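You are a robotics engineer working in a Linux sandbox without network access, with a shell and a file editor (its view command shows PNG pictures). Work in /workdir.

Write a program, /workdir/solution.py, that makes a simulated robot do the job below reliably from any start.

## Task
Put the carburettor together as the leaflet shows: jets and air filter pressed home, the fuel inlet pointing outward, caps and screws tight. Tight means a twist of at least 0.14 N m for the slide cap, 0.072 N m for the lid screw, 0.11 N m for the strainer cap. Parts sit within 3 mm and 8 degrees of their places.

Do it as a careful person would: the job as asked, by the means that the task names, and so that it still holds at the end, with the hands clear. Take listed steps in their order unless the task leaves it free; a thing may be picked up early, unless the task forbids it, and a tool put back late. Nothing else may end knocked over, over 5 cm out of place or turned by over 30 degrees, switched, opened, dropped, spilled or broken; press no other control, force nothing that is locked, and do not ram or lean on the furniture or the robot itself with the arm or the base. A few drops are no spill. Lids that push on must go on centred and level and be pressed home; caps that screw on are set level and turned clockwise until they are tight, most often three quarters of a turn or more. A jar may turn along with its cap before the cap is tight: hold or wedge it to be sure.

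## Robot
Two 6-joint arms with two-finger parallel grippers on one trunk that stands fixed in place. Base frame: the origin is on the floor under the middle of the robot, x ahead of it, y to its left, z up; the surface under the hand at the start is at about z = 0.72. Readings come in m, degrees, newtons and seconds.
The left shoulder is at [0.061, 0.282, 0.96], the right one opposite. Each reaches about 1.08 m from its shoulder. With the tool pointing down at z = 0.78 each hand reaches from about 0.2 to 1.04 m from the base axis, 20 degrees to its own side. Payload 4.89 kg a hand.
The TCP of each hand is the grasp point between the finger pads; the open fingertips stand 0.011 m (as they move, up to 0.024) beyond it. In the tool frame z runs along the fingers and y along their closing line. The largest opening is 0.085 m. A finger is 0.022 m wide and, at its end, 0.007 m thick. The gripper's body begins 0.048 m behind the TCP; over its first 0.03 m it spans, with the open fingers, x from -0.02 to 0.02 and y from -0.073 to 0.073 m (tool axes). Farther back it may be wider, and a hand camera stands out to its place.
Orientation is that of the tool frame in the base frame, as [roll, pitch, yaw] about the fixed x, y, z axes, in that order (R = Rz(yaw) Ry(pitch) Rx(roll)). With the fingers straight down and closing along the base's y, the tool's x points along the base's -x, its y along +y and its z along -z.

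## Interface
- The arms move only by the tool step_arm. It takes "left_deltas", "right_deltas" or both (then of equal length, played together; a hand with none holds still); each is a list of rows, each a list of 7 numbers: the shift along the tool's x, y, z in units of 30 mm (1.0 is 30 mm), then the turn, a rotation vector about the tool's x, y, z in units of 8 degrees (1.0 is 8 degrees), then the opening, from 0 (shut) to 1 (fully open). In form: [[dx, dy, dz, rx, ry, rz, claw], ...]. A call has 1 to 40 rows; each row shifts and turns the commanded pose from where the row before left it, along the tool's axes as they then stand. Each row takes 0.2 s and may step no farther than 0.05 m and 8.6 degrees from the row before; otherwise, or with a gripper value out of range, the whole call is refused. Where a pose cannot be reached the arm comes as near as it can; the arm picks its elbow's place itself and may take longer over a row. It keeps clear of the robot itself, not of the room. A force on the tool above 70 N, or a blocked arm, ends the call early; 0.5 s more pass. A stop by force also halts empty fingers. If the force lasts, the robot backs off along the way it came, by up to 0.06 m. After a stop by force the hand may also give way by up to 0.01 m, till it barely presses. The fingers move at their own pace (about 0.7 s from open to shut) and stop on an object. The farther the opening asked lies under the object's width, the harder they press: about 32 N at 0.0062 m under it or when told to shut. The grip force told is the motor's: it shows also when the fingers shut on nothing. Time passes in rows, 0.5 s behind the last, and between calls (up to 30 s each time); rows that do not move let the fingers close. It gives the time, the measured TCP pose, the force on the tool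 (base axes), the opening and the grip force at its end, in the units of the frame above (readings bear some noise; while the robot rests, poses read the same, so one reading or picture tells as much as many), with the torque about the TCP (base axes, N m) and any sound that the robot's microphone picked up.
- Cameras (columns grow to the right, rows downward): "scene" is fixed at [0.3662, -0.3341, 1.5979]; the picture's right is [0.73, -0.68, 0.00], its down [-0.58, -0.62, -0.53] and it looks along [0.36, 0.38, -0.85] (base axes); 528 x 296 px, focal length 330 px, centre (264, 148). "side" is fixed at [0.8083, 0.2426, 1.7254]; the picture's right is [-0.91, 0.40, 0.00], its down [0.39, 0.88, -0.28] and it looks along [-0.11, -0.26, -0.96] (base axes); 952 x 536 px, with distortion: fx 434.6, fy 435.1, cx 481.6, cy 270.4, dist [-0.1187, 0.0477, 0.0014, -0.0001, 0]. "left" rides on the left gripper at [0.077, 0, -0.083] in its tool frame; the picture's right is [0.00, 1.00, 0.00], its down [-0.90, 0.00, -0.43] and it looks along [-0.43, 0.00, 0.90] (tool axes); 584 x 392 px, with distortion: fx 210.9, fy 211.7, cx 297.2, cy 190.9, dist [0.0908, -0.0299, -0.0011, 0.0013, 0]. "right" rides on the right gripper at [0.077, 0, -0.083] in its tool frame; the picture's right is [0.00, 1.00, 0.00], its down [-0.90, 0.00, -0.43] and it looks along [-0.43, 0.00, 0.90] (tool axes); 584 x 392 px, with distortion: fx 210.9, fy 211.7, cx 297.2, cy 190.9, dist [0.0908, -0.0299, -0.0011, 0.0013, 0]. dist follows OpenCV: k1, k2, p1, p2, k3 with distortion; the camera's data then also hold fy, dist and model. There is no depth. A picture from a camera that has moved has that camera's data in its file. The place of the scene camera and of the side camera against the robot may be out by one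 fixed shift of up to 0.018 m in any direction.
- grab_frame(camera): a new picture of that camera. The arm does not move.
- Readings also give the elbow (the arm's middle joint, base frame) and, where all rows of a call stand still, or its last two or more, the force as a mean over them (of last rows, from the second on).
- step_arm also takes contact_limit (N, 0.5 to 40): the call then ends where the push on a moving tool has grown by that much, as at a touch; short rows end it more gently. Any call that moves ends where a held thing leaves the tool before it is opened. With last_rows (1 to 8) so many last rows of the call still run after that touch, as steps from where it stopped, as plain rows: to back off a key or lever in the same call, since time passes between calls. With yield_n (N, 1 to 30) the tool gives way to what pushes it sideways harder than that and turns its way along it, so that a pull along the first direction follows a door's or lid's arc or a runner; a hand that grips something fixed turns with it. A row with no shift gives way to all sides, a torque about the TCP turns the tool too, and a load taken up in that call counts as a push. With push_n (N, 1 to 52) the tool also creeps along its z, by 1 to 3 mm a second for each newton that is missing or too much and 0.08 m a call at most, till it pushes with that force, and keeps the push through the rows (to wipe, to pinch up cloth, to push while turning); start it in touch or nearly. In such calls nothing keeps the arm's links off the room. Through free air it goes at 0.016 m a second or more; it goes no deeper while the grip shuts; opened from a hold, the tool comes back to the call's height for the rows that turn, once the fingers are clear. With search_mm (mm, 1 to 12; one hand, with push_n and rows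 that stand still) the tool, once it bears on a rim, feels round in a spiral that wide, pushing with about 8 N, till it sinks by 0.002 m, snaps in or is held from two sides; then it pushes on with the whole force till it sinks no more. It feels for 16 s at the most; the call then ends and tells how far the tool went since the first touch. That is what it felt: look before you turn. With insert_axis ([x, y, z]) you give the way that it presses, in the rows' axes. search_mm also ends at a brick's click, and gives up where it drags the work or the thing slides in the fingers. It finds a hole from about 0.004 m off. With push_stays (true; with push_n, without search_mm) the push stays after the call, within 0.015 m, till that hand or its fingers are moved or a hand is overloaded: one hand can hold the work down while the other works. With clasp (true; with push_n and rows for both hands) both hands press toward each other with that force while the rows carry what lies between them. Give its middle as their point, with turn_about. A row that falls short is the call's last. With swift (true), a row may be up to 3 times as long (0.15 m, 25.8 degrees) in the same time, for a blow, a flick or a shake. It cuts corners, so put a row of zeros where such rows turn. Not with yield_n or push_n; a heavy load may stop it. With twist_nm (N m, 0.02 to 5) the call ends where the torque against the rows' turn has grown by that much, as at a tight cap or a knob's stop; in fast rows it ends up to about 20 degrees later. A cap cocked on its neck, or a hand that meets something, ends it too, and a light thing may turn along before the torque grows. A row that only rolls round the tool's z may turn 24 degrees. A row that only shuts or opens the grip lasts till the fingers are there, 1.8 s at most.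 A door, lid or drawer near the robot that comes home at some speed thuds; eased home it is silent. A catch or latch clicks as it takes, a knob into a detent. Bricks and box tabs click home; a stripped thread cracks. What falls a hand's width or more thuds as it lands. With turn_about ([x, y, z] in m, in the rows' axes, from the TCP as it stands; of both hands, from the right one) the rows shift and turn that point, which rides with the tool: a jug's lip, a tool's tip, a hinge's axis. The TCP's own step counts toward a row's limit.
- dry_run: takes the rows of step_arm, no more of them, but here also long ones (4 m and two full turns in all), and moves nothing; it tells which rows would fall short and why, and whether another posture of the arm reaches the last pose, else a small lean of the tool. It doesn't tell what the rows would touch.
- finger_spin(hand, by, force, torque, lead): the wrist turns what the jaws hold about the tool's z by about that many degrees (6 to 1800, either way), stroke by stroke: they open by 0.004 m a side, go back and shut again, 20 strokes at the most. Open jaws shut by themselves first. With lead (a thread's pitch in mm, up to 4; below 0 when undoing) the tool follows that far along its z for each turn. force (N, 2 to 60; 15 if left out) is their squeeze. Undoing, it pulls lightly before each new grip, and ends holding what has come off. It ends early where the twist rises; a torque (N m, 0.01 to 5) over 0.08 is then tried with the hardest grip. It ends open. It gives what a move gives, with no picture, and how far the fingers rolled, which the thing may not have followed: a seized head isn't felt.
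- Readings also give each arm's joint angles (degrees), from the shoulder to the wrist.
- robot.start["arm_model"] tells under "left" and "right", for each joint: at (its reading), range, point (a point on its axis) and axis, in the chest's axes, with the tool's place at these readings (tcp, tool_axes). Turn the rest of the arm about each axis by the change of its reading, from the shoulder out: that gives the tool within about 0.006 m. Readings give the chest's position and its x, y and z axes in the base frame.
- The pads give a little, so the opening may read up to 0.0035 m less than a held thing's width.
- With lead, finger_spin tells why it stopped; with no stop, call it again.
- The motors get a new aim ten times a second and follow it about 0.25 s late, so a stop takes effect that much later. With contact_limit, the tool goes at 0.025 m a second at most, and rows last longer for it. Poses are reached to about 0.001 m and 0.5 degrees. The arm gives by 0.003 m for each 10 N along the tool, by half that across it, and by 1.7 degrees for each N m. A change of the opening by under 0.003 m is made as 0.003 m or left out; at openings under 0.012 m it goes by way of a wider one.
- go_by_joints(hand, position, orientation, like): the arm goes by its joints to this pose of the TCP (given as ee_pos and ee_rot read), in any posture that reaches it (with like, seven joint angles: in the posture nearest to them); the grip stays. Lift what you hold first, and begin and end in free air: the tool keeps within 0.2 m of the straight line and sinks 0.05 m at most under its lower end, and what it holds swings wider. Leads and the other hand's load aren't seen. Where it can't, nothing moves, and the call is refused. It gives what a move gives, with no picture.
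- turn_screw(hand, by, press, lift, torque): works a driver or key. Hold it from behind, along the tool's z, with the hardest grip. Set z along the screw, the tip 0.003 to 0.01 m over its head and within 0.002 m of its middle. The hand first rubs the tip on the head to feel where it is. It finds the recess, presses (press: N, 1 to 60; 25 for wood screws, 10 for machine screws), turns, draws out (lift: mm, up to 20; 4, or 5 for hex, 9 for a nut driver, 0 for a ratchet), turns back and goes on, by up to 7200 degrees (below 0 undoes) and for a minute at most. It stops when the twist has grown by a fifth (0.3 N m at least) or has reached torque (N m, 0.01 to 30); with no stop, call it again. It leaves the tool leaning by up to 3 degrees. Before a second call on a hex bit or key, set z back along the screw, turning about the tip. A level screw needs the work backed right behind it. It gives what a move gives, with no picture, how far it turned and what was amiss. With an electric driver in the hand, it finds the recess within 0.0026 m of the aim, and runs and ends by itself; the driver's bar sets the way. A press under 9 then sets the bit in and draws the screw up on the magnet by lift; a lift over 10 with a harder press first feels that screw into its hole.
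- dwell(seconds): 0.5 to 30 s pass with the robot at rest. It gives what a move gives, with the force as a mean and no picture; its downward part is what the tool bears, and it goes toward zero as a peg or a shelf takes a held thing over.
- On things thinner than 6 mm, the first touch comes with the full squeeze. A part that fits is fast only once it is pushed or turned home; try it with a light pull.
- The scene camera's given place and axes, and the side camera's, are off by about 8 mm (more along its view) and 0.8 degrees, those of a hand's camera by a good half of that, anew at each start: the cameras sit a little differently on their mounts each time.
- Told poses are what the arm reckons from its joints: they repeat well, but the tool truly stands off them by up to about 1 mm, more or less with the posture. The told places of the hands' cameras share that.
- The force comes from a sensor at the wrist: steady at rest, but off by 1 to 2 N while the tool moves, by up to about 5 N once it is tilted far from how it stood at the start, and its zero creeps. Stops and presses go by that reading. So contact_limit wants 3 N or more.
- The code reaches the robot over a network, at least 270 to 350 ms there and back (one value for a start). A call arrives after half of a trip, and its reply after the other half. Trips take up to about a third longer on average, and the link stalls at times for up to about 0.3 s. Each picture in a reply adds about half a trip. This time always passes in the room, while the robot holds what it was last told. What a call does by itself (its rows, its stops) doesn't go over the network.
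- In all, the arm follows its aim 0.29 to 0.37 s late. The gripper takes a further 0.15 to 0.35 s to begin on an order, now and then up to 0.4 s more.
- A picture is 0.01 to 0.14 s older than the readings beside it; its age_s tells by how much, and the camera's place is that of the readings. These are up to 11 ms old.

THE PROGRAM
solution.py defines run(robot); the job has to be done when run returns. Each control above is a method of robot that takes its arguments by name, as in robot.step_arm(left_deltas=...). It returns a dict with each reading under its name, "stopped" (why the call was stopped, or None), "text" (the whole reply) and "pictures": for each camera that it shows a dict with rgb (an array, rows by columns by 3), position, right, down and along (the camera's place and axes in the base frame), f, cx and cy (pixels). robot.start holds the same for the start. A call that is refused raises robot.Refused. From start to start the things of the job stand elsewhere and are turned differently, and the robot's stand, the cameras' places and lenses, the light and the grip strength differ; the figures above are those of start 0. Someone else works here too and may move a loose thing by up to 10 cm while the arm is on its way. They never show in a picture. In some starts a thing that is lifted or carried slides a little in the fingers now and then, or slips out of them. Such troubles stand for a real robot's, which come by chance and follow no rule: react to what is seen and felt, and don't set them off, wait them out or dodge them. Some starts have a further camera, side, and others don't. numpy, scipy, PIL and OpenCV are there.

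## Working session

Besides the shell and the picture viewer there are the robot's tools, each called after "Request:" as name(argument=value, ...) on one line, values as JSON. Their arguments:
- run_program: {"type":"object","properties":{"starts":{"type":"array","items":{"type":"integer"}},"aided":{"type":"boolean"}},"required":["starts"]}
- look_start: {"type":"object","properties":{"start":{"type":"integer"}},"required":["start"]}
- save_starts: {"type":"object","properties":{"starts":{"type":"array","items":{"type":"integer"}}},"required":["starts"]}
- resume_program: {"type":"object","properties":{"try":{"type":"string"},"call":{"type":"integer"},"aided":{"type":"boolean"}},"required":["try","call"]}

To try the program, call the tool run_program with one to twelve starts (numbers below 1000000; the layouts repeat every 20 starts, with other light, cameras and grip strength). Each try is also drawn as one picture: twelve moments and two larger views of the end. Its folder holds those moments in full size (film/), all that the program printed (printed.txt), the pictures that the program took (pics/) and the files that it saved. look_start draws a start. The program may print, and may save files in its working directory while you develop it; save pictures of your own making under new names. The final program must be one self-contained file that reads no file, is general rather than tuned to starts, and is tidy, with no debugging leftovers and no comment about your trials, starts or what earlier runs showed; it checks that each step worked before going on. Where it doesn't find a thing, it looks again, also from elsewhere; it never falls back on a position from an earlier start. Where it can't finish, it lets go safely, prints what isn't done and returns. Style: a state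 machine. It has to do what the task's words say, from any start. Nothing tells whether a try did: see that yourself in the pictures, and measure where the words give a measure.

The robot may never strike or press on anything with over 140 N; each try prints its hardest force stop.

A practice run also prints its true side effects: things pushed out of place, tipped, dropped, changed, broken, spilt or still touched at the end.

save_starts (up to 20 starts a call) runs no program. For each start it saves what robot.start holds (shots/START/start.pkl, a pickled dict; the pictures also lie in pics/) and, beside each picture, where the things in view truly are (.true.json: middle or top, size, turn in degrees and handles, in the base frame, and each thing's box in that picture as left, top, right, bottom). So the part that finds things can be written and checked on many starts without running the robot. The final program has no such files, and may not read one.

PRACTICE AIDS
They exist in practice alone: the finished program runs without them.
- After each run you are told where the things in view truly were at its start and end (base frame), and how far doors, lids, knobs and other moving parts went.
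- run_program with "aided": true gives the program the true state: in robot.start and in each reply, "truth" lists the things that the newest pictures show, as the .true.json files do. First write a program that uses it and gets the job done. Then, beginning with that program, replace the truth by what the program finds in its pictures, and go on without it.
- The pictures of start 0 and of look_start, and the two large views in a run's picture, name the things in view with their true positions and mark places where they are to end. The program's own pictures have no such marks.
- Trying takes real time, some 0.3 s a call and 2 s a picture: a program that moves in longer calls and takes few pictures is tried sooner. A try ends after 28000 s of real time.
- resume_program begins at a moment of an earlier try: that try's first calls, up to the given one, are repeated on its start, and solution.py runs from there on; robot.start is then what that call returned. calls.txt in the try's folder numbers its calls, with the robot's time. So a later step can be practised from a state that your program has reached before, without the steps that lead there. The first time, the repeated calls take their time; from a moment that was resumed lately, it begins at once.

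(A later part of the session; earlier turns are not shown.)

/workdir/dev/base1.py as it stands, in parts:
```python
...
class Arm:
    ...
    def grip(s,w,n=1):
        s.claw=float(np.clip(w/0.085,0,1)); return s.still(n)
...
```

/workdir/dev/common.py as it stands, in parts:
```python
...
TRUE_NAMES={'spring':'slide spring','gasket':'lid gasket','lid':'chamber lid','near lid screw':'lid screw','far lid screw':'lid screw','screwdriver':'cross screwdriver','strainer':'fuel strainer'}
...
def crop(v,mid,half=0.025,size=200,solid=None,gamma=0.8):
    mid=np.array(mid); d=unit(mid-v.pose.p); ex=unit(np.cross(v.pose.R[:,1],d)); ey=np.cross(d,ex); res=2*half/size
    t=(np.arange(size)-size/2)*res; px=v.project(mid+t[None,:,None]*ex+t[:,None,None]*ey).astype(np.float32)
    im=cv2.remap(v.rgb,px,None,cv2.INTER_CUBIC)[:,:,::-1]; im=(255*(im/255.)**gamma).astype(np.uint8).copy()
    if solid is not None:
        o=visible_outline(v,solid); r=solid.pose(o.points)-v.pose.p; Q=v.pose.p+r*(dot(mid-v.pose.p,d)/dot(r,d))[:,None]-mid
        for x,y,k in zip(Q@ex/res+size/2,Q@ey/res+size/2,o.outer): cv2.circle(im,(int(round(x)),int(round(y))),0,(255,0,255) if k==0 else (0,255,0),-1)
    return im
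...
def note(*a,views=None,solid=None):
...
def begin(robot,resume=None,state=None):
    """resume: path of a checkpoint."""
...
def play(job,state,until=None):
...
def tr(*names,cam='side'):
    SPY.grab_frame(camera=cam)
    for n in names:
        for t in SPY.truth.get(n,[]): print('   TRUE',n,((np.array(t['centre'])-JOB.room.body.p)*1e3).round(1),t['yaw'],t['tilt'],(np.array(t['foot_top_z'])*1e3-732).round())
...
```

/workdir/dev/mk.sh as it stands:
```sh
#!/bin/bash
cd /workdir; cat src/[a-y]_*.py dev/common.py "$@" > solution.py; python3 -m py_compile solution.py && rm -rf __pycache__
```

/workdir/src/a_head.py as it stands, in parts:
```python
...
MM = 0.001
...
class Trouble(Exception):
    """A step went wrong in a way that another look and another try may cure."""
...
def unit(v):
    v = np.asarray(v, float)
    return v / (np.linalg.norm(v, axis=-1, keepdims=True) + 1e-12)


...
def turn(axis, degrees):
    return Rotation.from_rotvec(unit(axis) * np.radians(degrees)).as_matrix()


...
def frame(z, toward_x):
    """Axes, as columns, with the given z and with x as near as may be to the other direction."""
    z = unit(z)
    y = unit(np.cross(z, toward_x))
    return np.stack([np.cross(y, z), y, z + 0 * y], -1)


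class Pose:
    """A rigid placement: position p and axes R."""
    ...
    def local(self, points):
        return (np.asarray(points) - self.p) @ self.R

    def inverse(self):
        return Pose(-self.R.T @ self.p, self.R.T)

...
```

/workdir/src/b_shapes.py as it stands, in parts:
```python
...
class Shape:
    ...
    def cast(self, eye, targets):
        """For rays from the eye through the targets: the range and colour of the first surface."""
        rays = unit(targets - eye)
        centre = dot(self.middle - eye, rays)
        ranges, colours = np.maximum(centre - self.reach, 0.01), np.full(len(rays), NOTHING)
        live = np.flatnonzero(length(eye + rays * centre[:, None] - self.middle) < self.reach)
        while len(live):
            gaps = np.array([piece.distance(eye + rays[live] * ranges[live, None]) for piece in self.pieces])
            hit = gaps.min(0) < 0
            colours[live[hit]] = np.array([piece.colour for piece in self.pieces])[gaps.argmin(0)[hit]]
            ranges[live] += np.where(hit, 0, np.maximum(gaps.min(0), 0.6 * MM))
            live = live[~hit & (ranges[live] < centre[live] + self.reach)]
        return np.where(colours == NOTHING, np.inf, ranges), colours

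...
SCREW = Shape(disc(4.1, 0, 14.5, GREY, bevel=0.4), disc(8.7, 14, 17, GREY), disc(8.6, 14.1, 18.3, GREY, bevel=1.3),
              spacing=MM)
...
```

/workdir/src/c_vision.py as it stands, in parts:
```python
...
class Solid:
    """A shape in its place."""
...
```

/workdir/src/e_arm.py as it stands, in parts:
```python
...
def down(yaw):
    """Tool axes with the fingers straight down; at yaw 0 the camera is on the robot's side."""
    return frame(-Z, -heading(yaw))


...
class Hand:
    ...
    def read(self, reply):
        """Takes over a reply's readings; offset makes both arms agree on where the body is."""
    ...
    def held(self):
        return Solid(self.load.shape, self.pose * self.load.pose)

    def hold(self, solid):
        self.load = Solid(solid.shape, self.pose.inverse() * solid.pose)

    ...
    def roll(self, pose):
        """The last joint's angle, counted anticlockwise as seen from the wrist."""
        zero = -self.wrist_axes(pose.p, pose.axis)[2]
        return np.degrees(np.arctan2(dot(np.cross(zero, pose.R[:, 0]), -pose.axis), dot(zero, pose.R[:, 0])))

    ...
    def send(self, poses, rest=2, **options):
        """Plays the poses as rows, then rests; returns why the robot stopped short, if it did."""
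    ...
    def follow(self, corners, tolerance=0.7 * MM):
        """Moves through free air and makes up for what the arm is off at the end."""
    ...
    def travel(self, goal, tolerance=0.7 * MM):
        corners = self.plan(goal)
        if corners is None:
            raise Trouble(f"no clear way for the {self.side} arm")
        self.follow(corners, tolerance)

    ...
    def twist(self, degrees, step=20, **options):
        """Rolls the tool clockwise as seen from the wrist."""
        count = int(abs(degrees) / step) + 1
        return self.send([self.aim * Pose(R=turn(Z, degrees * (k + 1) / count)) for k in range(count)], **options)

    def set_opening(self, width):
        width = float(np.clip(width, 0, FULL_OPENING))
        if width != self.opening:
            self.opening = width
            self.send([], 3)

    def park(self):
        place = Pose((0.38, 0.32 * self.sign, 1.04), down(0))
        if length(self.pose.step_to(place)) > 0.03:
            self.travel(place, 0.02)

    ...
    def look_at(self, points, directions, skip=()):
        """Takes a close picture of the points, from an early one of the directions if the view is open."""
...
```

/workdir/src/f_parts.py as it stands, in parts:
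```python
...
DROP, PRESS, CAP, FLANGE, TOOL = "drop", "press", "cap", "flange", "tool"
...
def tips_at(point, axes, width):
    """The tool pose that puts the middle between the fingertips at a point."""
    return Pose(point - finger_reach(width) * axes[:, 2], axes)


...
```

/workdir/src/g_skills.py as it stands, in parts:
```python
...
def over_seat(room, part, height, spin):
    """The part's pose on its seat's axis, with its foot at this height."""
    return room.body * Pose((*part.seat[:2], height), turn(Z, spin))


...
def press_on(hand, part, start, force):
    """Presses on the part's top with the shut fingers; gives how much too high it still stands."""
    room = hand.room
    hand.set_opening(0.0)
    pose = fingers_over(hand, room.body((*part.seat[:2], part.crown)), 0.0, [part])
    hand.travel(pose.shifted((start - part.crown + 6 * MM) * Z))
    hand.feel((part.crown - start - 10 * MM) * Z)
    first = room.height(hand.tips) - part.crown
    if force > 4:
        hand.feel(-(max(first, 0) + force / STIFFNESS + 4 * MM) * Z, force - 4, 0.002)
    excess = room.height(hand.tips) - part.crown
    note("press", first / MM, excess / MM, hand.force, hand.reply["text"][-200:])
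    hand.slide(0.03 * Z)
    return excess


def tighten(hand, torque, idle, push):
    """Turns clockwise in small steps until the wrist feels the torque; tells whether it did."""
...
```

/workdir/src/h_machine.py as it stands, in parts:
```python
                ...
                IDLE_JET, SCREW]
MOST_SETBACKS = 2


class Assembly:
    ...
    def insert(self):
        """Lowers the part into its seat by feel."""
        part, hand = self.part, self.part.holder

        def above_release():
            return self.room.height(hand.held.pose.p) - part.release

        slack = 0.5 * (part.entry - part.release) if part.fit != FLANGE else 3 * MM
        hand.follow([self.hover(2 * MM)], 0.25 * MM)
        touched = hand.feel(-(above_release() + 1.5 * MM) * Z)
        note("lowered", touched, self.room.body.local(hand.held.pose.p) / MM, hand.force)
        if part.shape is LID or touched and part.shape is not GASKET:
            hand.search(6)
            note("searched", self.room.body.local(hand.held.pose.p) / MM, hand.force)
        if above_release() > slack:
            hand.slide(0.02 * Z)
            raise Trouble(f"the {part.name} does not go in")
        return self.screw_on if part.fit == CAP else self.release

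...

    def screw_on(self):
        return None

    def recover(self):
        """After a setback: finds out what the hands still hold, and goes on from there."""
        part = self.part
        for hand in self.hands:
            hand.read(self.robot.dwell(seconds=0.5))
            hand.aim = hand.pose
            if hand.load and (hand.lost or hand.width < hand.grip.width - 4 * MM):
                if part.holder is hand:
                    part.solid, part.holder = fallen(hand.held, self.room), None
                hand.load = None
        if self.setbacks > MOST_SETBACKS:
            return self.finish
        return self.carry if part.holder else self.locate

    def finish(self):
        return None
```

```bash
cd /workdir && grep -l "push_n=4" dev/*.py runs/01[0-3]*/solution.py; for f in runs/011_start7 runs/012_start7; do echo == $f; awk '/^def run/,0' $f/solution.py | head -50; cat $f/log.txt $f/printed.txt 2>/dev/null | cut -c1-220 | head -60; done
```

```text
dev/e4.py
runs/012_start7/solution.py
== runs/011_start7
def run(robot):
    room,L,R=restore(robot,'7'); B=room.body
    pick(R,'throttle slide',0.026,0.019,(90,0))
    R.slide(0.08*Z,0.02)
    R.travel(at_tip(B((0,0,0.0855+0.026+0.003)),down(0),0.019)); rep(R,'hover')
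    save(R.snap(),'slide_own'); peek(L,B((0,0,.09)),(0,1,0.8),'slide_other')
    R.slide(-0.028*Z,0.004,contact_limit=4); rep(R,'in')
    R.set_opening(0.03); R.slide(0.05*Z,0.02); T=tr(robot,'throttle slide'); save(L.snap(),'slide_done')
    pick(R,'slide spring',0.022,0.011,(90,0))
    R.slide(0.08*Z,0.02)
    R.travel(at_tip(B((0,0,0.0855+0.022+0.003)),down(0),0.011)); rep(R,'hover')
    save(R.snap(),'spring_own'); save(L.snap(),'spring_other')
    R.slide(-0.024*Z,0.004,contact_limit=4); rep(R,'in')
    R.set_opening(0.025); R.slide(0.05*Z,0.02); T=tr(robot,'slide spring'); save(L.snap(),'spring_done')
    pick(R,'slide cap',0.003,0.034,(90,0))
    R.slide(0.09*Z,0.02)
    R.travel(at_tip(B((0,0,0.0855+0.003+0.010)),down(0),0.034)); rep(R,'hover')
    save(R.snap(),'cap_own'); save(L.snap(),'cap_other')
    R.slide(-0.02*Z,0.004,contact_limit=4); rep(R,'in')
    tr(robot,'slide cap','slide spring','throttle slide'); save(L.snap(),'cap_set')
grab tcp [ 110.8 -135.    50. ] tipz 25.8 F [ 0.  -0.8  0.6] M [ 0.12  0.   -0.02] w 0.0 23.6 []
grab tcp [  58.2 -126.    50.1] tipz 25.8 F [ 0.1 -0.7  1.3] M [0.14 0.01 0.01] w 0.0191 29.2 []
grab tcp [  59.1 -125.4   50.2] tipz 25.9 F [-0.2 -0.8  0.1] M [ 0.1  -0.03  0.02] w 0.0191 29.2 []
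hover tcp [ -0.1  -0.1 138.5] tipz 114.2 F [ 0.5 -0.9  0.2] M [0.13 0.06 0.  ] w 0.0191 28.6 []
in tcp [  0.6   0.3 111.3] tipz 87.0 F [ 0.5 -0.4 -0.1] M [0.05 0.06 0.  ] w 0.0191 29.1 []
   TRUE throttle slide [0.64, 0.1, 0.792] 144.0 0 [0.774, 0.81]
grab tcp [ 98.9 -52.5  46.7] tipz 22.2 F [-0.4 -0.9  0.5] M [ 0.11 -0.07 -0.01] w 0.0108 28.5 []
grab tcp [ 99.2 -52.7  46.3] tipz 21.8 F [-0.9 -0.6  0. ] M [ 0.08 -0.11  0.01] w 0.0108 28.8 []
hover tcp [  0.2   0.5 135. ] tipz 110.5 F [ 0.1 -0.4  0.4] M [0.06 0.01 0.03] w 0.0108 28.9 []
in tcp [  0.1   0.3 123. ] tipz 98.5 F [ 0.3 -1.3 -0.5] M [ 0.18  0.03 -0.01] w 0.0108 29.1 ["stopped in row 6 (right hand): the force on the tool changed by as much as was asked; the commanded pose now lies on the row's
   TRUE slide spring [0.64, 0.1, 0.804] -109.0 0 [0.788, 0.82]
grab tcp [  85.4 -285.2   26.4] tipz 3.1 F [-0.1 -0.9  0.8] M [ 0.13 -0.04  0.01] w 0.034 28.9 []
grab tcp [  85.5 -285.7   26.3] tipz 3.0 F [-0.1 -0.2  1. ] M [ 0.02 -0.02  0.01] w 0.034 29.1 []
hover tcp [ -0.   -0.4 122.6] tipz 99.3 F [ 0.3 -0.6  0.6] M [0.09 0.04 0.02] w 0.034 29.0 []
in tcp [ -0.2  -0.6 107.4] tipz 84.1 F [-0.6 -0.1  1.1] M [ 0.01 -0.09  0.01] w 0.034 28.7 ["stopped in row 7 (right hand): the force on the tool changed by as much as was asked; the commanded pose now lies on the row's 
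   TRUE slide cap [0.64, 0.1, 0.824] 61.0 0 [0.813, 0.835]
   TRUE slide spring [0.639, 0.1, 0.804] -109.0 0 [0.788, 0.82]
   TRUE throttle slide [0.64, 0.1, 0.792] 143.0 0 [0.774, 0.81]
== runs/012_start7
def run(robot):
    room,L,R=restore(robot,'7'); B=room.body
    L.park()
    for stroke in range(4):
        R.set_opening(0.044); R.aim=Pose([*B.p[:2],R.pose.p[2]],R.pose.R); twist(R,R.roll(R.aim)-150,20); R.set_opening(0); short(R,'gripped')
        for k in range(10):
            st=twist(R,30,push_n=4,twist_nm=0.2); short(R,f'{stroke} {k}'); R.aim=R.pose
            if st or abs(R.moment[2])>0.2: break
        tr(robot,'slide cap')
        if st or abs(R.moment[2])>0.2: break
    R.set_opening(0.044); R.slide(0.05*Z); tr(robot,'slide cap')
gripped [  0.4  -0.3 104.1] roll 150 F [-0.1 -0.2  0.7] Mz 0.02 w 0.034 []
0 0 [  0.3  -0.6 104. ] roll 120 F [-1.   0.   2.6] Mz 0.03 w 0.034 []
0 1 [  0.1  -0.8 103.9] roll 90 F [-0.8 -0.7  3.1] Mz 0.07 w 0.034 []
0 2 [ -0.3  -0.9 103.8] roll 60 F [-3.5 -2.2  3.4] Mz 0.04 w 0.034 []
0 3 [ -0.6  -0.8 103.7] roll 30 F [-3.2 -2.4  3.4] Mz 0.04 w 0.034 []
0 4 [ -0.8  -0.5 103.6] roll 0 F [-2.4 -1.8  3.3] Mz 0.04 w 0.034 []
0 5 [ -0.7  -0.3 103.6] roll -30 F [-3.1 -2.2  5.4] Mz 0.05 w 0.034 []
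0 6 [ -0.6   0.  103.5] roll -60 F [-2.6  1.   2.6] Mz 0.03 w 0.034 []
0 7 [ -0.3   0.2 103.4] roll -90 F [-0.9  1.5  4.7] Mz 0.04 w 0.034 []
0 8 [ -0.2   0.2 103.3] roll -120 F [-2.3  1.7  5. ] Mz 0.06 w 0.034 []
0 9 [  0.1   0.1 103.2] roll -150 F [-1.5 -0.6  4.7] Mz 0.04 w 0.034 []
   TRUE slide cap [0.64, 0.1, 0.823] 120.0 0 [0.812, 0.834]
gripped [  0.4  -0.2 101.7] roll 150 F [-0.1 -1.   0.5] Mz 0.0 w 0.034 []
1 0 [  0.5  -0.5 102. ] roll 120 F [-1.2 -1.9  4.8] Mz 0.04 w 0.034 []
1 1 [  0.4  -0.6 101.9] roll 90 F [-0.6 -2.   4.7] Mz 0.03 w 0.034 []
1 2 [  0.2  -0.7 101.8] roll 60 F [-1.3 -1.1  4.3] Mz 0.05 w 0.034 []
1 3 [ -0.   -0.7 101.8] roll 30 F [-1.1 -1.5  4.2] Mz 0.05 w 0.034 []
1 4 [ -0.3  -0.5 101.7] roll 0 F [-0.5 -1.5  4.5] Mz 0.04 w 0.034 []
1 5 [ -0.4  -0.3 101.6] roll -30 F [-1.1 -1.3  4.6] Mz 0.06 w 0.034 []
1 6 [ -0.3  -0.1 101.5] roll -60 F [-0.1 -1.   4.7] Mz 0.03 w 0.034 []
1 7 [ -0.2   0.  101.4] roll -90 F [-1.  -0.8  5.1] Mz 0.04 w 0.034 []
1 8 [  0.1   0.2 101.2] roll -120 F [-0.3 -1.7  4.7] Mz 0.04 w 0.034 []
1 9 [  0.3   0.1 101.2] roll -150 F [ 0.  -0.9  3.7] Mz 0.02 w 0.034 []
   TRUE slide cap [0.64, 0.1, 0.822] -180.0 0 [0.811, 0.833]
gripped [  0.3   0.  100.1] roll 150 F [ 0.  -0.7 -0.2] Mz 0.0 w 0.034 []
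2 0 [ 0.2 -0.1 99.9] roll 120 F [-0.1 -0.6  3.2] Mz 0.03 w 0.034 []
2 1 [ 0.1 -0.2 99.8] roll 90 F [-1.  -1.   5.1] Mz 0.05 w 0.034 []
2 2 [-0.1 -0.6 99.7] roll 60 F [-0.6 -0.6  3.3] Mz 0.03 w 0.034 []
2 3 [-0.3 -0.5 99.6] roll 30 F [-0.7 -0.8  4.5] Mz 0.05 w 0.034 []
2 4 [-0.4 -0.4 99.5] roll 0 F [-0.7 -1.5  4.9] Mz 0.05 w 0.034 []
2 5 [-0.4 -0.3 99.4] roll -30 F [-0.1 -1.   2.8] Mz 0.04 w 0.034 []
2 6 [-0.4 -0.1 99.3] roll -60 F [-0.9 -1.2  4.4] Mz 0.04 w 0.034 []
2 7 [-0.   0.1 99.1] roll -90 F [-0.3 -1.8  4.5] Mz 0.05 w 0.034 []
2 8 [ 0.2  0.2 99. ] roll -120 F [-0.7 -0.8  5.5] Mz 0.04 w 0.034 []
2 9 [ 0.4  0.2 98.9] roll -150 F [-0.3 -1.1  2.7] Mz 0.04 w 0.034 []
   TRUE slide cap [0.64, 0.1, 0.821] -119.0 0 [0.81, 0.832]
gripped [ 0.4 -0.3 97.9] roll 150 F [-0.6 -0.7  1.3] Mz 0.02 w 0.034 []
3 0 [ 0.4 -0.5 97.8] roll 120 F [-1.  -1.   4.5] Mz 0.03 w 0.034 []
3 1 [ 0.1 -0.4 97.8] roll 90 F [-0.5 -0.8  3.6] Mz 0.04 w 0.034 []
3 2 [-0.1 -0.4 97.7] roll 60 F [-0.5 -0.8  4.7] Mz 0.04 w 0.034 []
3 3 [-0.2 -0.4 97.6] roll 30 F [-1.5 -1.8  2.9] Mz 0.03 w 0.034 []
3 4 [-0.3 -0.3 97.6] roll 0 F [-0.1 -0.9  3.4] Mz 0.04 w 0.034 []
3 5 [-0.4 -0.1 97.5] roll -27 F [ 0.1 -0.3  0.5] Mz -0.22 w 0.034 ['stopped in row 4 (right hand): the torque grew by the amount asked; the commanded pose is now the measured one']
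   TRUE slide cap [0.64, 0.1, 0.821] 64.0 0 [0.81, 0.832]
   TRUE slide cap [0.64, 0.1, 0.821] 64.0 0 [0.81, 0.832]
```

```bash
cd /workdir && python3 - <<'E'
import re
p='src/b_shapes.py'; s=open(p).read()
s=s.replace("np.maximum(centre - self.reach, 0.01), np.full","np.maximum(centre - self.reach, 0.025), np.full")
open(p,'w').write(s)
p='src/h_machine.py'; s=open(p).read()
s=s.replace('''    def screw_on(self):
        return None
''','''    def screw_on(self):
        """Turns a cap down stroke by stroke until it is tight."""
        room, part, hand = self.room, self.part, self.part.holder
        for _ in range(7):
            idle = hand.moment[2]
            axis, start = over_seat(room, part, 0, 0), hand.aim
            sweep = hand.roll(start) + STROKE
            stopped = hand.send([axis * Pose(R=turn(Z, -degrees)) * axis.inverse() * start
                                 for degrees in np.linspace(0, sweep, 39)[1:]], push_n=4, twist_nm=0.6 * part.torque)
            note("stroke", stopped, room.body.local(hand.held.pose.p) / MM, hand.force, hand.moment[2] - idle)
            tr(TRUE_NAMES.get(part.name, part.name))
            if stopped and tighten(hand, part.torque, idle, 4):
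                return self.release
            height = room.height(hand.held.pose.p)
            hand.set_opening(hand.grip.width + 8 * MM)
            hand.twist(hand.roll(hand.aim) - STROKE)
            cap = Solid(part.shape, over_seat(room, part, height, 0))
            hand.follow([tips_at(cap.pose(part.top[0] * Z), frame(-cap.pose.axis, hand.pose.R[:, 0]), hand.grip.width)], 0.4 * MM)
            hand.set_opening(0.0)
            hand.hold(cap)
        raise Trouble(f"the {part.name} does not get tight")
''')
s=s.replace('''        slack = 0.5 * (part.entry''','''        if part.fit == CAP:
            self.spin += STROKE - hand.roll(hand.aim)
        slack = 0.5 * (part.entry''')
s=s.replace("MOST_SETBACKS = 2","MOST_SETBACKS = 2\nSTROKE = 145")
open(p,'w').write(s)
E
cat > dev/e12.py <<'E'
def run(robot):
    job,st=begin(robot,'/workdir/runs/033_start7/c0789.pkl')
    part=job.part; h=part.holder; room=job.room; o=h.other
    home=h.aim
    h.travel(Pose(room.body((-0.1,0.05,0.2)),turn(X,-50)@h.aim.R))
    f=h.held.pose.p
    for k,d in enumerate([unit(-h.held.pose.axis+0.9*Z),unit(-h.held.pose.axis+1.1*Z-0.5*X)]):
        v=o.look_at(f[None],[d])
        if v: cv2.imwrite(f'foot{k}.png',crop(v,f,0.02,400))
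    o.park()
    play(job,job.align,until=lambda j,n: n=='finish')
E
dev/mk.sh dev/e12.py
```

```text
(no output)
```

Request:
resume_program(try="033_start7", call=789, aided=true)

```text
start 7: the program crashed; ended at 2059 s after 1 calls; force stops 0; side effects: none; picture: runs/034_start7/film.png
truly, at the start (base frame, m): throttle slide middle [0.751, -0.034, 0.75], turned 150.0 degrees; slide spring middle [0.739, 0.048, 0.748], turned -102.0 degrees; float middle [0.669, 0.238, 0.749], turned -136.0 degrees; lid gasket middle [0.69, 0.325, 0.745], turned -90.0 degrees; chamber lid middle [0.612, 0.466, 0.748], turned 121.0 degrees; fuel strainer middle [0.721, 0.405, 0.742], turned 147.0 degrees; slide cap middle [0.726, -0.185, 0.743], turned 61.0 degrees; main jet middle [0.619, -0.086, 0.737], turned -62.0 degrees; idle jet middle [0.752, -0.104, 0.736], turned 23.0 degrees; air filter middle [0.64, -0.213, 0.753], turned -15.0 degrees; lid screw middle [0.701, 0.451, 0.735], turned 104.0 degrees; lid screw middle [0.697, 0.473, 0.735], turned 51.0 degrees; strainer cap middle [0.56, 0.25, 0.741], turned -24.0 degrees; carburettor body middle [0.64, 0.1, 0.775], turned -90.0 degrees; carburettor board middle [0.625, 0.1, 0.739], turned -90.0 degrees; leaflet middle [0.881, 0.147, 0.853], turned -90.0 degrees
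truly, at the end (base frame, m): lid gasket middle [0.64, 0.154, 0.807], turned -91.0 degrees; chamber lid middle [0.64, 0.158, 0.823], turned -91.0 degrees; fuel strainer middle [0.721, 0.405, 0.742], turned 147.0 degrees; slide cap middle [0.64, 0.1, 0.821], turned 64.0 degrees; main jet middle [0.654, 0.066, 0.793], turned -161.0 degrees; idle jet middle [0.626, 0.066, 0.797], turned -166.0 degrees; air filter middle [0.64, -0.213, 0.753], turned -15.0 degrees; lid screw middle [0.67, 0.154, 0.812], turned 93.0 degrees; lid screw middle [0.61, 0.154, 0.808], turned 77.0 degrees; strainer cap middle [0.56, 0.25, 0.741], turned -24.0 degrees; carburettor body middle [0.64, 0.1, 0.775], turned -90.0 degrees; carburettor board middle [0.625, 0.1, 0.739], turned -90.0 degrees; cross screwdriver middle [0.428, 0.201, 0.735], turned 111.0 degrees; old engine middle [0.636, -0.656, 0.852], turned -90.0 degrees; leaflet middle [0.881, 0.147, 0.853], turned -90.0 degrees
Traceback (most recent call last):
  File "solution.py", line 1997, in run
    h.travel(Pose(room.body((-0.1,0.05,0.2)),turn(X,-50)@h.aim.R))
    ~~~~~~~~^^^^^^^^^^^^^^^^^^^^^^^^^^^^^^^^^^^^^^^^^^^^^^^^^^^^^^
  File "solution.py", line 1101, in travel
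    self.follow(corners, tolerance)
    ~~~~~~~~~~~^^^^^^^^^^^^^^^^^^^^
  File "solution.py", line 1091, in follow
    raise Trouble(f"the {self.side} arm did not get through: {stopped or 'it fell short'}")
<run_path>.Trouble: the left arm did not get through: it fell short
```

```bash
cd /workdir && wc -l runs/033_start7/calls.txt runs/034_start7/calls.txt; sed -n '670,700p;785,790p' runs/033_start7/calls.txt | cut -c1-170; echo; tail -3 runs/034_start7/calls.txt | cut -c1-200; head -c 1500 runs/033_start7/log.txt; cat runs/034_start7/log.txt
```

```text
  789 runs/033_start7/calls.txt
  790 runs/034_start7/calls.txt
 1579 total
670 1617.4 s step_arm
671 1617.7 s grab_frame
672 1625.0 s step_arm
673 1625.3 s grab_frame
674 1633.8 s step_arm
675 1635.5 s step_arm
676 1637.1 s step_arm
677 1638.7 s step_arm
678 1640.3 s step_arm
679 1695.5 s turn_screw
680 1747.9 s turn_screw
681 1785.4 s turn_screw
682 1787.0 s step_arm
683 1788.6 s step_arm
684 1790.2 s step_arm
685 1791.8 s step_arm
686 1793.5 s step_arm
687 1795.7 s step_arm
688 1796.0 s grab_frame
689 1801.7 s step_arm
690 1804.0 s step_arm
691 1809.5 s step_arm
692 1811.5 s step_arm
693 1813.6 s step_arm
694 1819.0 s step_arm
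695 1826.7 s step_arm
696 1828.2 s step_arm
697 1829.8 s step_arm
698 1831.4 s step_arm
699 1833.6 s step_arm
700 1836.1 s step_arm
785 2205.3 s step_arm
786 2205.6 s grab_frame
787 2215.8 s step_arm
788 2216.1 s grab_frame
789 2226.1 s step_arm

788 2044.8 s grab_frame
789 2054.8 s step_arm
790 2058.7 s step_arm
674 drive screwdriver  t=0 real=0
      [679 turn_screw] turned: 564.0
      [680 turn_screw] turned: 645.0
      [681 turn_screw] turned: 681.0 | stopped: the twist has grown
   682: twist 0.01 253.65 
   683: twist 0.06 253.65 
   684: twist 0.12 253.65 
   685: twist 0.22 253.75 
   TRUE lid screw [30.1 53.6 80.4] 93.0 0 [71. 89.]
   TRUE lid screw [-29.9  53.6  76.4] 78.0 0 [67. 85.]
   692: press -3.87 -3.87 [0.1 0.4 0.6] t_elbow: [0.3148, -0.2221, 1.2359]
right joints allow a turn about the tool's z of: [180.0, -160.0]
chest position: [-0.0, -0.0, 0.9599]
chest axes: [[1.0, 0.0, 0.0], [0.0, 1.0, 0.0], [0.0, 0.0, 1.0]] 
693 carry screwdriver  t=1814 real=157
693 align screwdriver  t=1814 real=157
   703: held 2 0.73 [-0.4  2.4 -0.8]mm [ 0.4 -0.3 -0. ]deg  | err [2.  4.7 1.7] tilt 1/87
704 drive screwdriver  t=1851 real=179
      [709 turn_screw] turned: 542.0
      [710 turn_screw] turned: 966.0
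      [711 turn_screw] turned: 705.0 | stopped: the twist has grown
   712: twist -0.01 256.75 
   713: twist 0.06 256.75 
   714: twist 0.19 256.75 
   TRUE lid screw [30.1 53.6 76.4] 70.0 0 [67. 85.]
   TRUE lid screw [-29.9  53.6  76.4] 78.0 0 [67. 85.]
   725: press -4.17 -4.17 [0.4 0.1 0.9] t_elbow: [0.3481, -0.2169, 1.1979]
right joints allow a turn about the tool's z of: [170.0, -180.0]
chest position: [-0.0, -0.0, 0.9599]
chest axes: [[1.0, 0.0, 0.0], [0.0, 1.0, 0.0], [0.0, 0.0, 1.0]] 
726 carry screwdriver  t=2046 real=340
726 put_back screwdriver  t=2046 real=340
   736cat: runs/034_start7/log.txt: No such file or directory
```

View /workdir/runs/034_start7/film.png

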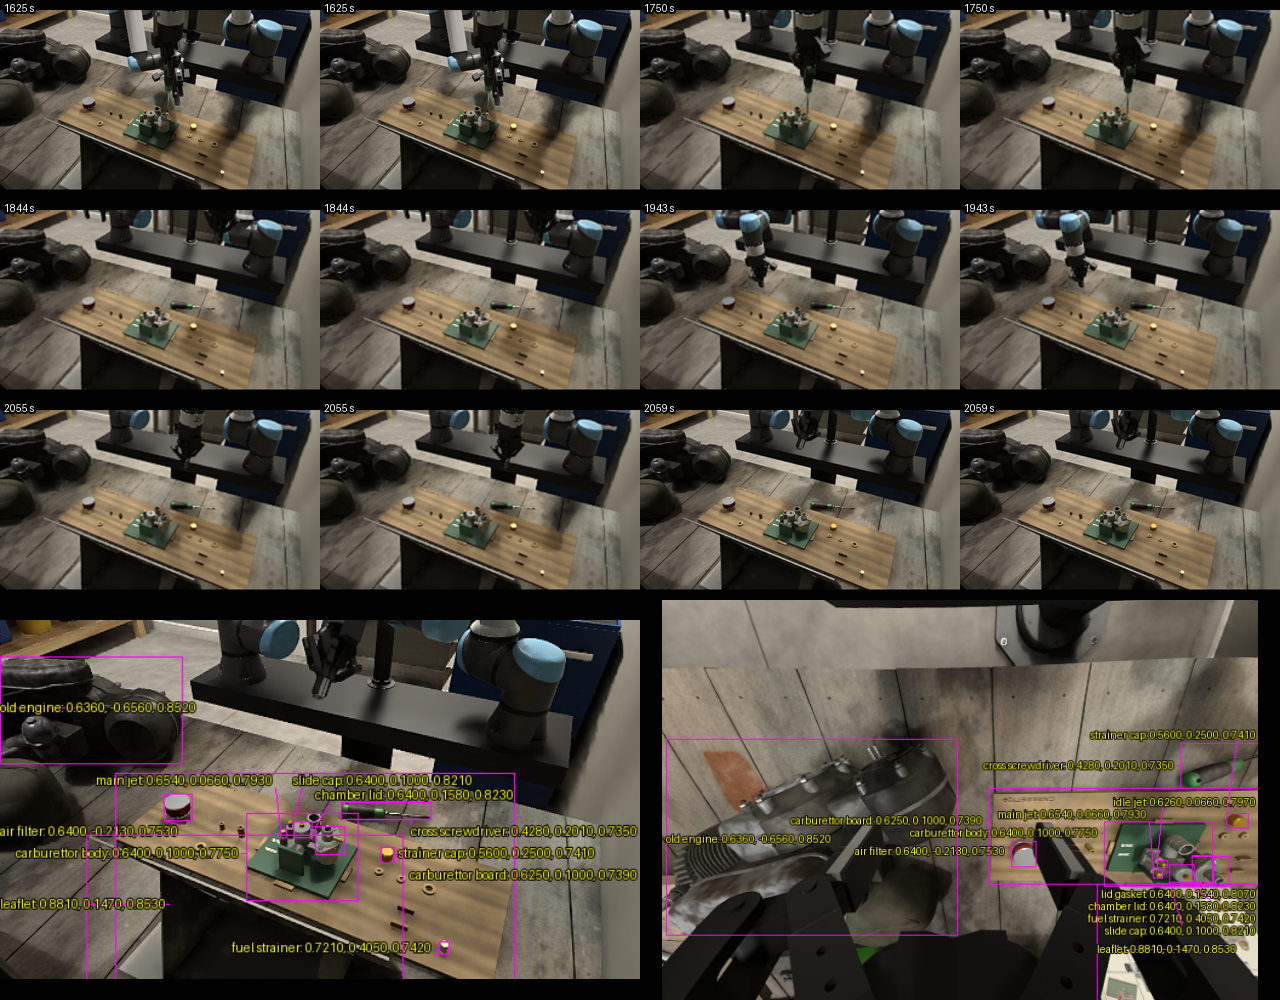

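```bash
cd /workdir && paste <(sed -n '674,712p' runs/033_start7/calls.txt) <(sed -n '674,712p' runs/034_start7/calls.txt) | cut -c1-200; ls runs/034_start7 runs/034_start7/film
```

```text
674 1633.8 s step_arm	674 1633.8 s step_arm
675 1635.5 s step_arm	675 1635.5 s step_arm
676 1637.1 s step_arm	676 1637.1 s step_arm
677 1638.7 s step_arm	677 1638.7 s step_arm
678 1640.3 s step_arm	678 1640.3 s step_arm
679 1695.5 s turn_screw	679 1695.5 s turn_screw
680 1747.9 s turn_screw	680 1750.3 s turn_screw
681 1785.4 s turn_screw	681 1772.1 s turn_screw
682 1787.0 s step_arm	682 1773.8 s step_arm
683 1788.6 s step_arm	683 1775.4 s step_arm
684 1790.2 s step_arm	684 1777.0 s step_arm
685 1791.8 s step_arm	685 1778.6 s step_arm
686 1793.5 s step_arm	686 1780.2 s step_arm
687 1795.7 s step_arm	687 1782.4 s step_arm
688 1796.0 s grab_frame	688 1782.8 s grab_frame
689 1801.7 s step_arm	689 1788.4 s step_arm
690 1804.0 s step_arm	690 1791.0 s step_arm
691 1809.5 s step_arm	691 1796.4 s step_arm
692 1811.5 s step_arm	692 1798.4 s step_arm
693 1813.6 s step_arm	693 1800.6 s step_arm
694 1819.0 s step_arm	694 1805.9 s step_arm
695 1826.7 s step_arm	695 1810.0 s step_arm
696 1828.2 s step_arm	696 1811.5 s step_arm
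697 1829.8 s step_arm	697 1813.1 s step_arm
698 1831.4 s step_arm	698 1814.7 s step_arm
699 1833.6 s step_arm	699 1816.8 s step_arm
700 1836.1 s step_arm	700 1819.4 s step_arm
701 1836.5 s grab_frame	701 1819.7 s grab_frame
702 1843.2 s step_arm	702 1826.4 s step_arm
703 1843.5 s grab_frame	703 1826.7 s grab_frame
704 1851.3 s step_arm	704 1834.5 s step_arm
705 1853.0 s step_arm	705 1836.3 s step_arm
706 1854.7 s step_arm	706 1837.9 s step_arm
707 1856.2 s step_arm	707 1839.5 s step_arm
708 1857.8 s step_arm	708 1841.1 s step_arm
709 1922.4 s turn_screw	709 1841.4 s turn_screw
710 1972.4 s turn_screw	710 1841.7 s turn_screw
711 2008.8 s turn_screw	711 1842.0 s turn_screw
712 2010.3 s step_arm	712 1843.6 s step_arm
runs/034_start7:
calls.txt
film
film.png
printed.txt
solution.py

runs/034_start7/film:
00_1625s.png
01_1625s.png
02_1750s.png
03_1750s.png
04_1844s.png
05_1844s.png
06_1943s.png
07_1943s.png
08_2055s.png
09_2055s.png
10_2059s.png
11_2059s.png
```

```bash
cd /workdir; grep -H "screwdriver  t=" runs/02[5-9]_start7/log.txt | cut -c1-100; grep -H "^END" runs/02[4-9]_start7/log.txt
```

```text
runs/028_start7/log.txt:634 locate screwdriver  t=1515 real=94
runs/029_start7/log.txt:634 locate screwdriver  t=0 real=0
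runs/029_start7/log.txt:641 pick screwdriver  t=1538 real=12
runs/029_start7/log.txt:650 carry screwdriver  t=1560 real=22
runs/029_start7/log.txt:650 hand_over screwdriver  t=1560 real=22
runs/029_start7/log.txt:667 align screwdriver  t=1608 real=45
runs/024_start7/log.txt:END 499 insert real=90
runs/025_start7/log.txt:END 638 None real=534
runs/026_start7/log.txt:END 552 None real=86
runs/027_start7/log.txt:END 565 insert real=44
runs/027_start7/log.txt:END 573 None real=57
runs/028_start7/log.txt:END 641 survey real=105
runs/029_start7/log.txt:END 674 insert real=59
```

```bash
cd /workdir && cat > dev/e12.py <<'E'
def run(robot):
    job,st=begin(robot,'/workdir/runs/029_start7/c0634.pkl')
    job.part.done=True
    for p in job.room.parts:
        if p.shape is SCREW: p.tight=True
    play(job,job.choose,until=lambda j,n: n=='align')
    part=job.part; h=part.holder; room=job.room; o=h.other
    h.travel(Pose(room.body((-0.1,0.05,0.2)),turn(X,-50)@down(0)))
    f=h.held.pose.p
    for k,d in enumerate([unit(-h.held.pose.axis+0.9*Z),unit(-h.held.pose.axis+1.1*Z-0.5*X)]):
        v=o.look_at(f[None],[d])
        if v: cv2.imwrite(f'foot{k}.png',crop(v,f,0.02,400))
    o.park()
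    play(job,job.align,until=lambda j,n: n=='finish')
E
sed -i 's/hand.force, hand.reply\["text"\]\[-200:\])/hand.force)/' src/g_skills.py
dev/mk.sh dev/e12.py
```

```text
(no output)
```

Request:
resume_program(try="029_start7", call=634, aided=true)

```text
start 7: the program crashed; ended at 1539 s after 7 calls; force stops 0; side effects: none; picture: runs/035_start7/film.png
truly, at the start (base frame, m): throttle slide middle [0.751, -0.034, 0.75], turned 150.0 degrees; slide spring middle [0.739, 0.048, 0.748], turned -102.0 degrees; float middle [0.669, 0.238, 0.749], turned -136.0 degrees; lid gasket middle [0.69, 0.325, 0.745], turned -90.0 degrees; chamber lid middle [0.612, 0.466, 0.748], turned 121.0 degrees; fuel strainer middle [0.721, 0.405, 0.742], turned 147.0 degrees; slide cap middle [0.726, -0.185, 0.743], turned 61.0 degrees; main jet middle [0.619, -0.086, 0.737], turned -62.0 degrees; idle jet middle [0.752, -0.104, 0.736], turned 23.0 degrees; air filter middle [0.64, -0.213, 0.753], turned -15.0 degrees; lid screw middle [0.701, 0.451, 0.735], turned 104.0 degrees; lid screw middle [0.697, 0.473, 0.735], turned 51.0 degrees; strainer cap middle [0.56, 0.25, 0.741], turned -24.0 degrees; carburettor body middle [0.64, 0.1, 0.775], turned -90.0 degrees; carburettor board middle [0.625, 0.1, 0.739], turned -90.0 degrees; leaflet middle [0.881, 0.147, 0.853], turned -90.0 degrees
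truly, at the end (base frame, m): lid gasket middle [0.64, 0.155, 0.807], turned -91.0 degrees; chamber lid middle [0.64, 0.159, 0.823], turned -91.0 degrees; fuel strainer middle [0.721, 0.405, 0.742], turned 147.0 degrees; slide cap middle [0.64, 0.1, 0.821], turned 64.0 degrees; main jet middle [0.654, 0.066, 0.793], turned -161.0 degrees; idle jet middle [0.626, 0.066, 0.797], turned -166.0 degrees; air filter middle [0.64, -0.213, 0.753], turned -15.0 degrees; lid screw middle [0.67, 0.154, 0.812], turned 93.0 degrees; lid screw middle [0.61, 0.154, 0.812], turned 108.0 degrees; strainer cap middle [0.56, 0.25, 0.741], turned -24.0 degrees; cross screwdriver middle [0.53, -0.135, 0.747], turned -90.0 degrees; carburettor body middle [0.64, 0.1, 0.775], turned -90.0 degrees; carburettor board middle [0.625, 0.1, 0.739], turned -90.0 degrees; leaflet middle [0.881, 0.147, 0.853], turned -90.0 degrees
Traceback (most recent call last):
  File "solution.py", line 1998, in run
    play(job,job.choose,until=lambda j,n: n=='align')
    ~~~~^^^^^^^^^^^^^^^^^^^^^^^^^^^^^^^^^^^^^^^^^^^^^
  File "solution.py", line 1985, in play
    state=step(state)
  File "solution.py", line 1636, in step
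    return state()
  File "solution.py", line 1728, in pick
    if part.fit == TOOL and not self.loose_screws() and length(solid.skin - self.resting_place(part.shape.skin)).max() < 0.025:
                                                                            ~~~~~~~~~~~~~~~~~~^^^^^^^^^^^^^^^^^
TypeError: 'NoneType' object is not callable
```

```bash
cd /workdir && sed -i 's/    job.part.done=True/    for p in job.room.parts: p.done=p.done or p.fit==TOOL/' dev/e12.py && dev/mk.sh dev/e12.py
```

```text
(no output)
```

Request:
resume_program(try="029_start7", call=634, aided=true)

```text
start 7: the program ran to its end; ended at 2578 s after 354 calls; force stops 0; side effects: none; picture: runs/036_start7/film.png
truly, at the start (base frame, m): throttle slide middle [0.751, -0.034, 0.75], turned 150.0 degrees; slide spring middle [0.739, 0.048, 0.748], turned -102.0 degrees; float middle [0.669, 0.238, 0.749], turned -136.0 degrees; lid gasket middle [0.69, 0.325, 0.745], turned -90.0 degrees; chamber lid middle [0.612, 0.466, 0.748], turned 121.0 degrees; fuel strainer middle [0.721, 0.405, 0.742], turned 147.0 degrees; slide cap middle [0.726, -0.185, 0.743], turned 61.0 degrees; main jet middle [0.619, -0.086, 0.737], turned -62.0 degrees; idle jet middle [0.752, -0.104, 0.736], turned 23.0 degrees; air filter middle [0.64, -0.213, 0.753], turned -15.0 degrees; lid screw middle [0.701, 0.451, 0.735], turned 104.0 degrees; lid screw middle [0.697, 0.473, 0.735], turned 51.0 degrees; strainer cap middle [0.56, 0.25, 0.741], turned -24.0 degrees; carburettor body middle [0.64, 0.1, 0.775], turned -90.0 degrees; carburettor board middle [0.625, 0.1, 0.739], turned -90.0 degrees; leaflet middle [0.881, 0.147, 0.853], turned -90.0 degrees
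truly, at the end (base frame, m): lid gasket middle [0.639, 0.155, 0.807], turned -91.0 degrees; chamber lid middle [0.639, 0.159, 0.823], turned -92.0 degrees; slide cap middle [0.639, 0.101, 0.821], turned 64.0 degrees; main jet middle [0.653, 0.067, 0.793], turned -161.0 degrees; idle jet middle [0.625, 0.067, 0.797], turned -166.0 degrees; air filter middle [0.587, 0.101, 0.815], turned -137.0 degrees; lid screw middle [0.669, 0.155, 0.812], turned 93.0 degrees; lid screw middle [0.609, 0.155, 0.812], turned 108.0 degrees; strainer cap middle [0.639, 0.155, 0.841], turned -77.0 degrees; cross screwdriver middle [0.53, -0.135, 0.747], turned -90.0 degrees; old engine middle [0.636, -0.656, 0.852], turned -90.0 degrees; carburettor body middle [0.639, 0.101, 0.775], turned -90.0 degrees
```

```bash
cd /workdir && cut -c1-230 runs/036_start7/log.txt
```

```text
634 choose far lid screw  t=0 real=0
634 locate strainer  t=0 real=0
   642: locate failed 0.12  | err [  67.8 -148.3  -16.5] tilt 90/0
642 survey strainer  t=1548 real=15
   677: survey air filter 0.33 [  -0.88 -312.72   21.5 ]  | err [0.1 0.7 0.1] tilt 0/0
   677: survey strainer cap 0.49 [-79.17 150.59   9.5 ]  | err [0.2 0.7 0.1] tilt 0/0
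   677: survey strainer 0.23 [132.49 244.72  -3.39]  | err [ 50.5 -59.4 -13.8] tilt 73/0
677 choose strainer  t=1634 real=57
677 locate strainer  t=1634 real=57
   685: locate 3 0.15 0.74 78.98  | err [-0.2  0.1 -1. ] tilt 0/0
   692: locate 3 0.37 0.78 0.80  | err [-0.2  0.8 -0.7] tilt 0/0
692 pick strainer  t=1694 real=81
   692: grip left ready 24.00 0 0.02 False 
   698: pre-grasp 0.67 0.62 
   699: approach False 0.50 
702 carry strainer  t=1714 real=88
END 702 align real=88
709 align strainer  t=1738 real=99
   717: held 2 0.81 [-1.4  1.5 -1.6]mm [ 1.2  0.9 -0. ]deg  | err [ 0.3  0.5 -2.2] tilt 2/0
718 insert strainer  t=1770 real=115
   723: lowered False [-0.44 54.51 95.31] [0.  0.4 0.7] 
723 release strainer  t=1779 real=119
725 press_home strainer  t=1783 real=120
   731: press 6.49 6.49 [0.  0.6 2.7] 
   TRUE fuel strainer [  0.1  53.6 104.4] -112.0 0 [ 94. 114.]
733 choose strainer  t=1796 real=126
733 locate strainer cap  t=1796 real=126
   743: locate 3 0.55 0.66 0.05  | err [ 0.   0.8 -1.2] tilt 0/0
743 pick strainer cap  t=1824 real=136
   743: grip left ready 38.00 0 0.03 False 
   748: pre-grasp 0.60 0.93 
   749: approach False -0.22 
752 carry strainer cap  t=1849 real=145
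752 align strainer cap  t=1849 real=145
   758: held 2 0.75 [-0.8  1.1  0.5]mm [-2.7 -2.2 -0. ]deg  | err [-0.2  0.8 -1.8] tilt 3/0
759 insert strainer cap  t=1876 real=160
   762: lowered True [  0.34  53.52 103.95] [-0.5  0.7 -1.6] 
      [763 step_arm] the left tool went since the first touch: [0.0, -0.0003, -0.0009]
   763: searched [  1.9   52.85 101.1 ] [ 2.8 -2.2  5. ] 
763 screw_on strainer cap  t=1904 real=198
   764: stroke None [  2.2   54.93 100.42] [ 3.4 -4.6  2.8] 0.02 
   TRUE strainer cap [  0.1  54.6 111.4] -9.0 0 [102. 121.]
   773: stroke None [-0.05 53.82 99.52] [ 1.  -2.1  3.1] 0.02 
   TRUE strainer cap [  0.1  54.6 110.4] 62.0 0 [101. 120.]
   781: stroke None [ 0.41 53.56 98.62] [ 0.1 -0.1  3.6] 0.03 
   TRUE strainer cap [ -0.9  54.6 110.4] 132.0 0 [100. 119.]
      [788 step_arm] stopped in row 28 (left hand): the torque grew by the amount asked; the commanded pose is now the measured one
   788: stroke stopped in row 28 (left hand): the torque grew by the amount asked; the commanded pose is now the measured one [ 0.82 53.46 98.02] [0.1 0.5 1.2] -0.18 
   TRUE strainer cap [ -0.9  53.6 109.4] -68.0 0 [100. 119.]
   790: twist 0.13 106.07 
   791: twist 0.20 106.07 
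791 release strainer cap  t=1983 real=282
793 press_home strainer cap  t=1988 real=284
   797: press 0.69 0.69 [-0.4  0.6  1.2] 
   TRUE strainer cap [  0.1  54.6 109.4] -77.0 0 [ 99. 118.]
799 choose strainer cap  t=1997 real=288
799 locate air filter  t=1997 real=288
   807: locate 3 0.34 0.62 0.34  | err [ 0.2  1.  -1.4] tilt 0/0
807 pick air filter  t=2022 real=298
   807: grip right ready 68.00 0 0.15 False 
   814: pre-grasp 0.71 1.66 
   815: approach False 0.86 
818 carry air filter  t=2053 real=309
818 align air filter  t=2053 real=309
   825: held 2 0.50 [ 0.9  0.8 -2.4]mm [-0.1 -0.3  0. ]deg  | err [ 0.2  0.4 -4. ] tilt 0/1
826 insert air filter  t=2085 real=325
   831: lowered True [-51.86  -0.15  69.69] [ 0.5 -0.4 -0.8] 
      [832 step_arm] the right tool went since the first touch: [-0.001, 0.0004, -0.0003]
   832: searched [-52.28   0.64  59.79] [ 2.6 -0.8  7.2] 
832 release air filter  t=2112 real=346
834 press_home air filter  t=2117 real=348
      [836 step_arm] stopped in row 3 (right hand): the held thing left the tool; the commanded pose is now the measured one
press_home: the right arm did not get through: stopped in row 3 (right hand): the held thing left the tool; the commanded pose is now the measured one
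836 recover air filter  t=2120 real=351
838 locate air filter  t=2123 real=352
   845: locate 3 0.20 0.40 195.00  | err [129.1 138.1 -51.4] tilt 144/0
   852: locate failed 0.13  | err [195.8  61.5 -68.6] tilt 71/0
852 survey air filter  t=2172 real=373
      [857 step_arm] heard: snap
   894: survey air filter 0.24 [143.9  -86.09  16.9 ]  | err [197.1 -86.2 -66.5] tilt 71/0
894 choose air filter  t=2268 real=420
894 locate air filter  t=2268 real=420
   900: locate 3 0.16 0.43 111.94  | err [206.7  25.  -66.9] tilt 62/0
   907: locate failed 0.10  | err [213.2  22.4 -67.5] tilt 90/0
907 survey air filter  t=2334 real=449
   950: survey air filter 0.24 [143.31 -77.42  16.89]  | err [196.5 -77.5 -66.5] tilt 71/0
950 choose air filter  t=2430 real=497
950 locate air filter  t=2430 real=497
   957: locate 3 0.24 0.42 113.21  | err [207.5  35.8 -66.9] tilt 61/0
   964: locate 3 0.26 0.38 103.93  | err [208.6 139.4 -64.2] tilt 99/0
   970: locate 3 0.23 0.43 145.83  | err [211.1  -6.1 -63.8] tilt 102/0
locate: the air filter does not stay in its place
970 recover air filter  t=2509 real=530
972 locate air filter  t=2514 real=531
   979: locate 3 0.21 0.49 74.79  | err [210.6 -80.8 -64.4] tilt 100/0
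   985: locate 3 0.21 0.57 1.55  | err [210.9 -81.9 -63.8] tilt 101/0
985 pick air filter  t=2562 real=552
pick: there is no room to take the air filter
986 recover air filter  t=2572 real=558
END 988 finish real=559
```

```bash
cd /workdir/runs/036_start7 && ls foot* && python3 - <<'E'
import cv2,numpy as np,glob
a=[cv2.imread(f) for f in sorted(glob.glob('foot*.png'))]
b=[cv2.resize(cv2.imread(f),None,fx=1.8,fy=1.8) for f in ['n0717_held.png','n0758_held.png','n0825_held.png']]
W=800
rows=[np.hstack(a)]+b
rows=[np.pad(r,((0,0),(0,W-r.shape[1]),(0,0))) for r in rows]
cv2.imwrite('/workdir/tmp/a.png',np.hstack([np.vstack(rows[:2])[:792],np.vstack(rows[2:])[:792]]))
E
```

```text
foot0.png
foot1.png
```

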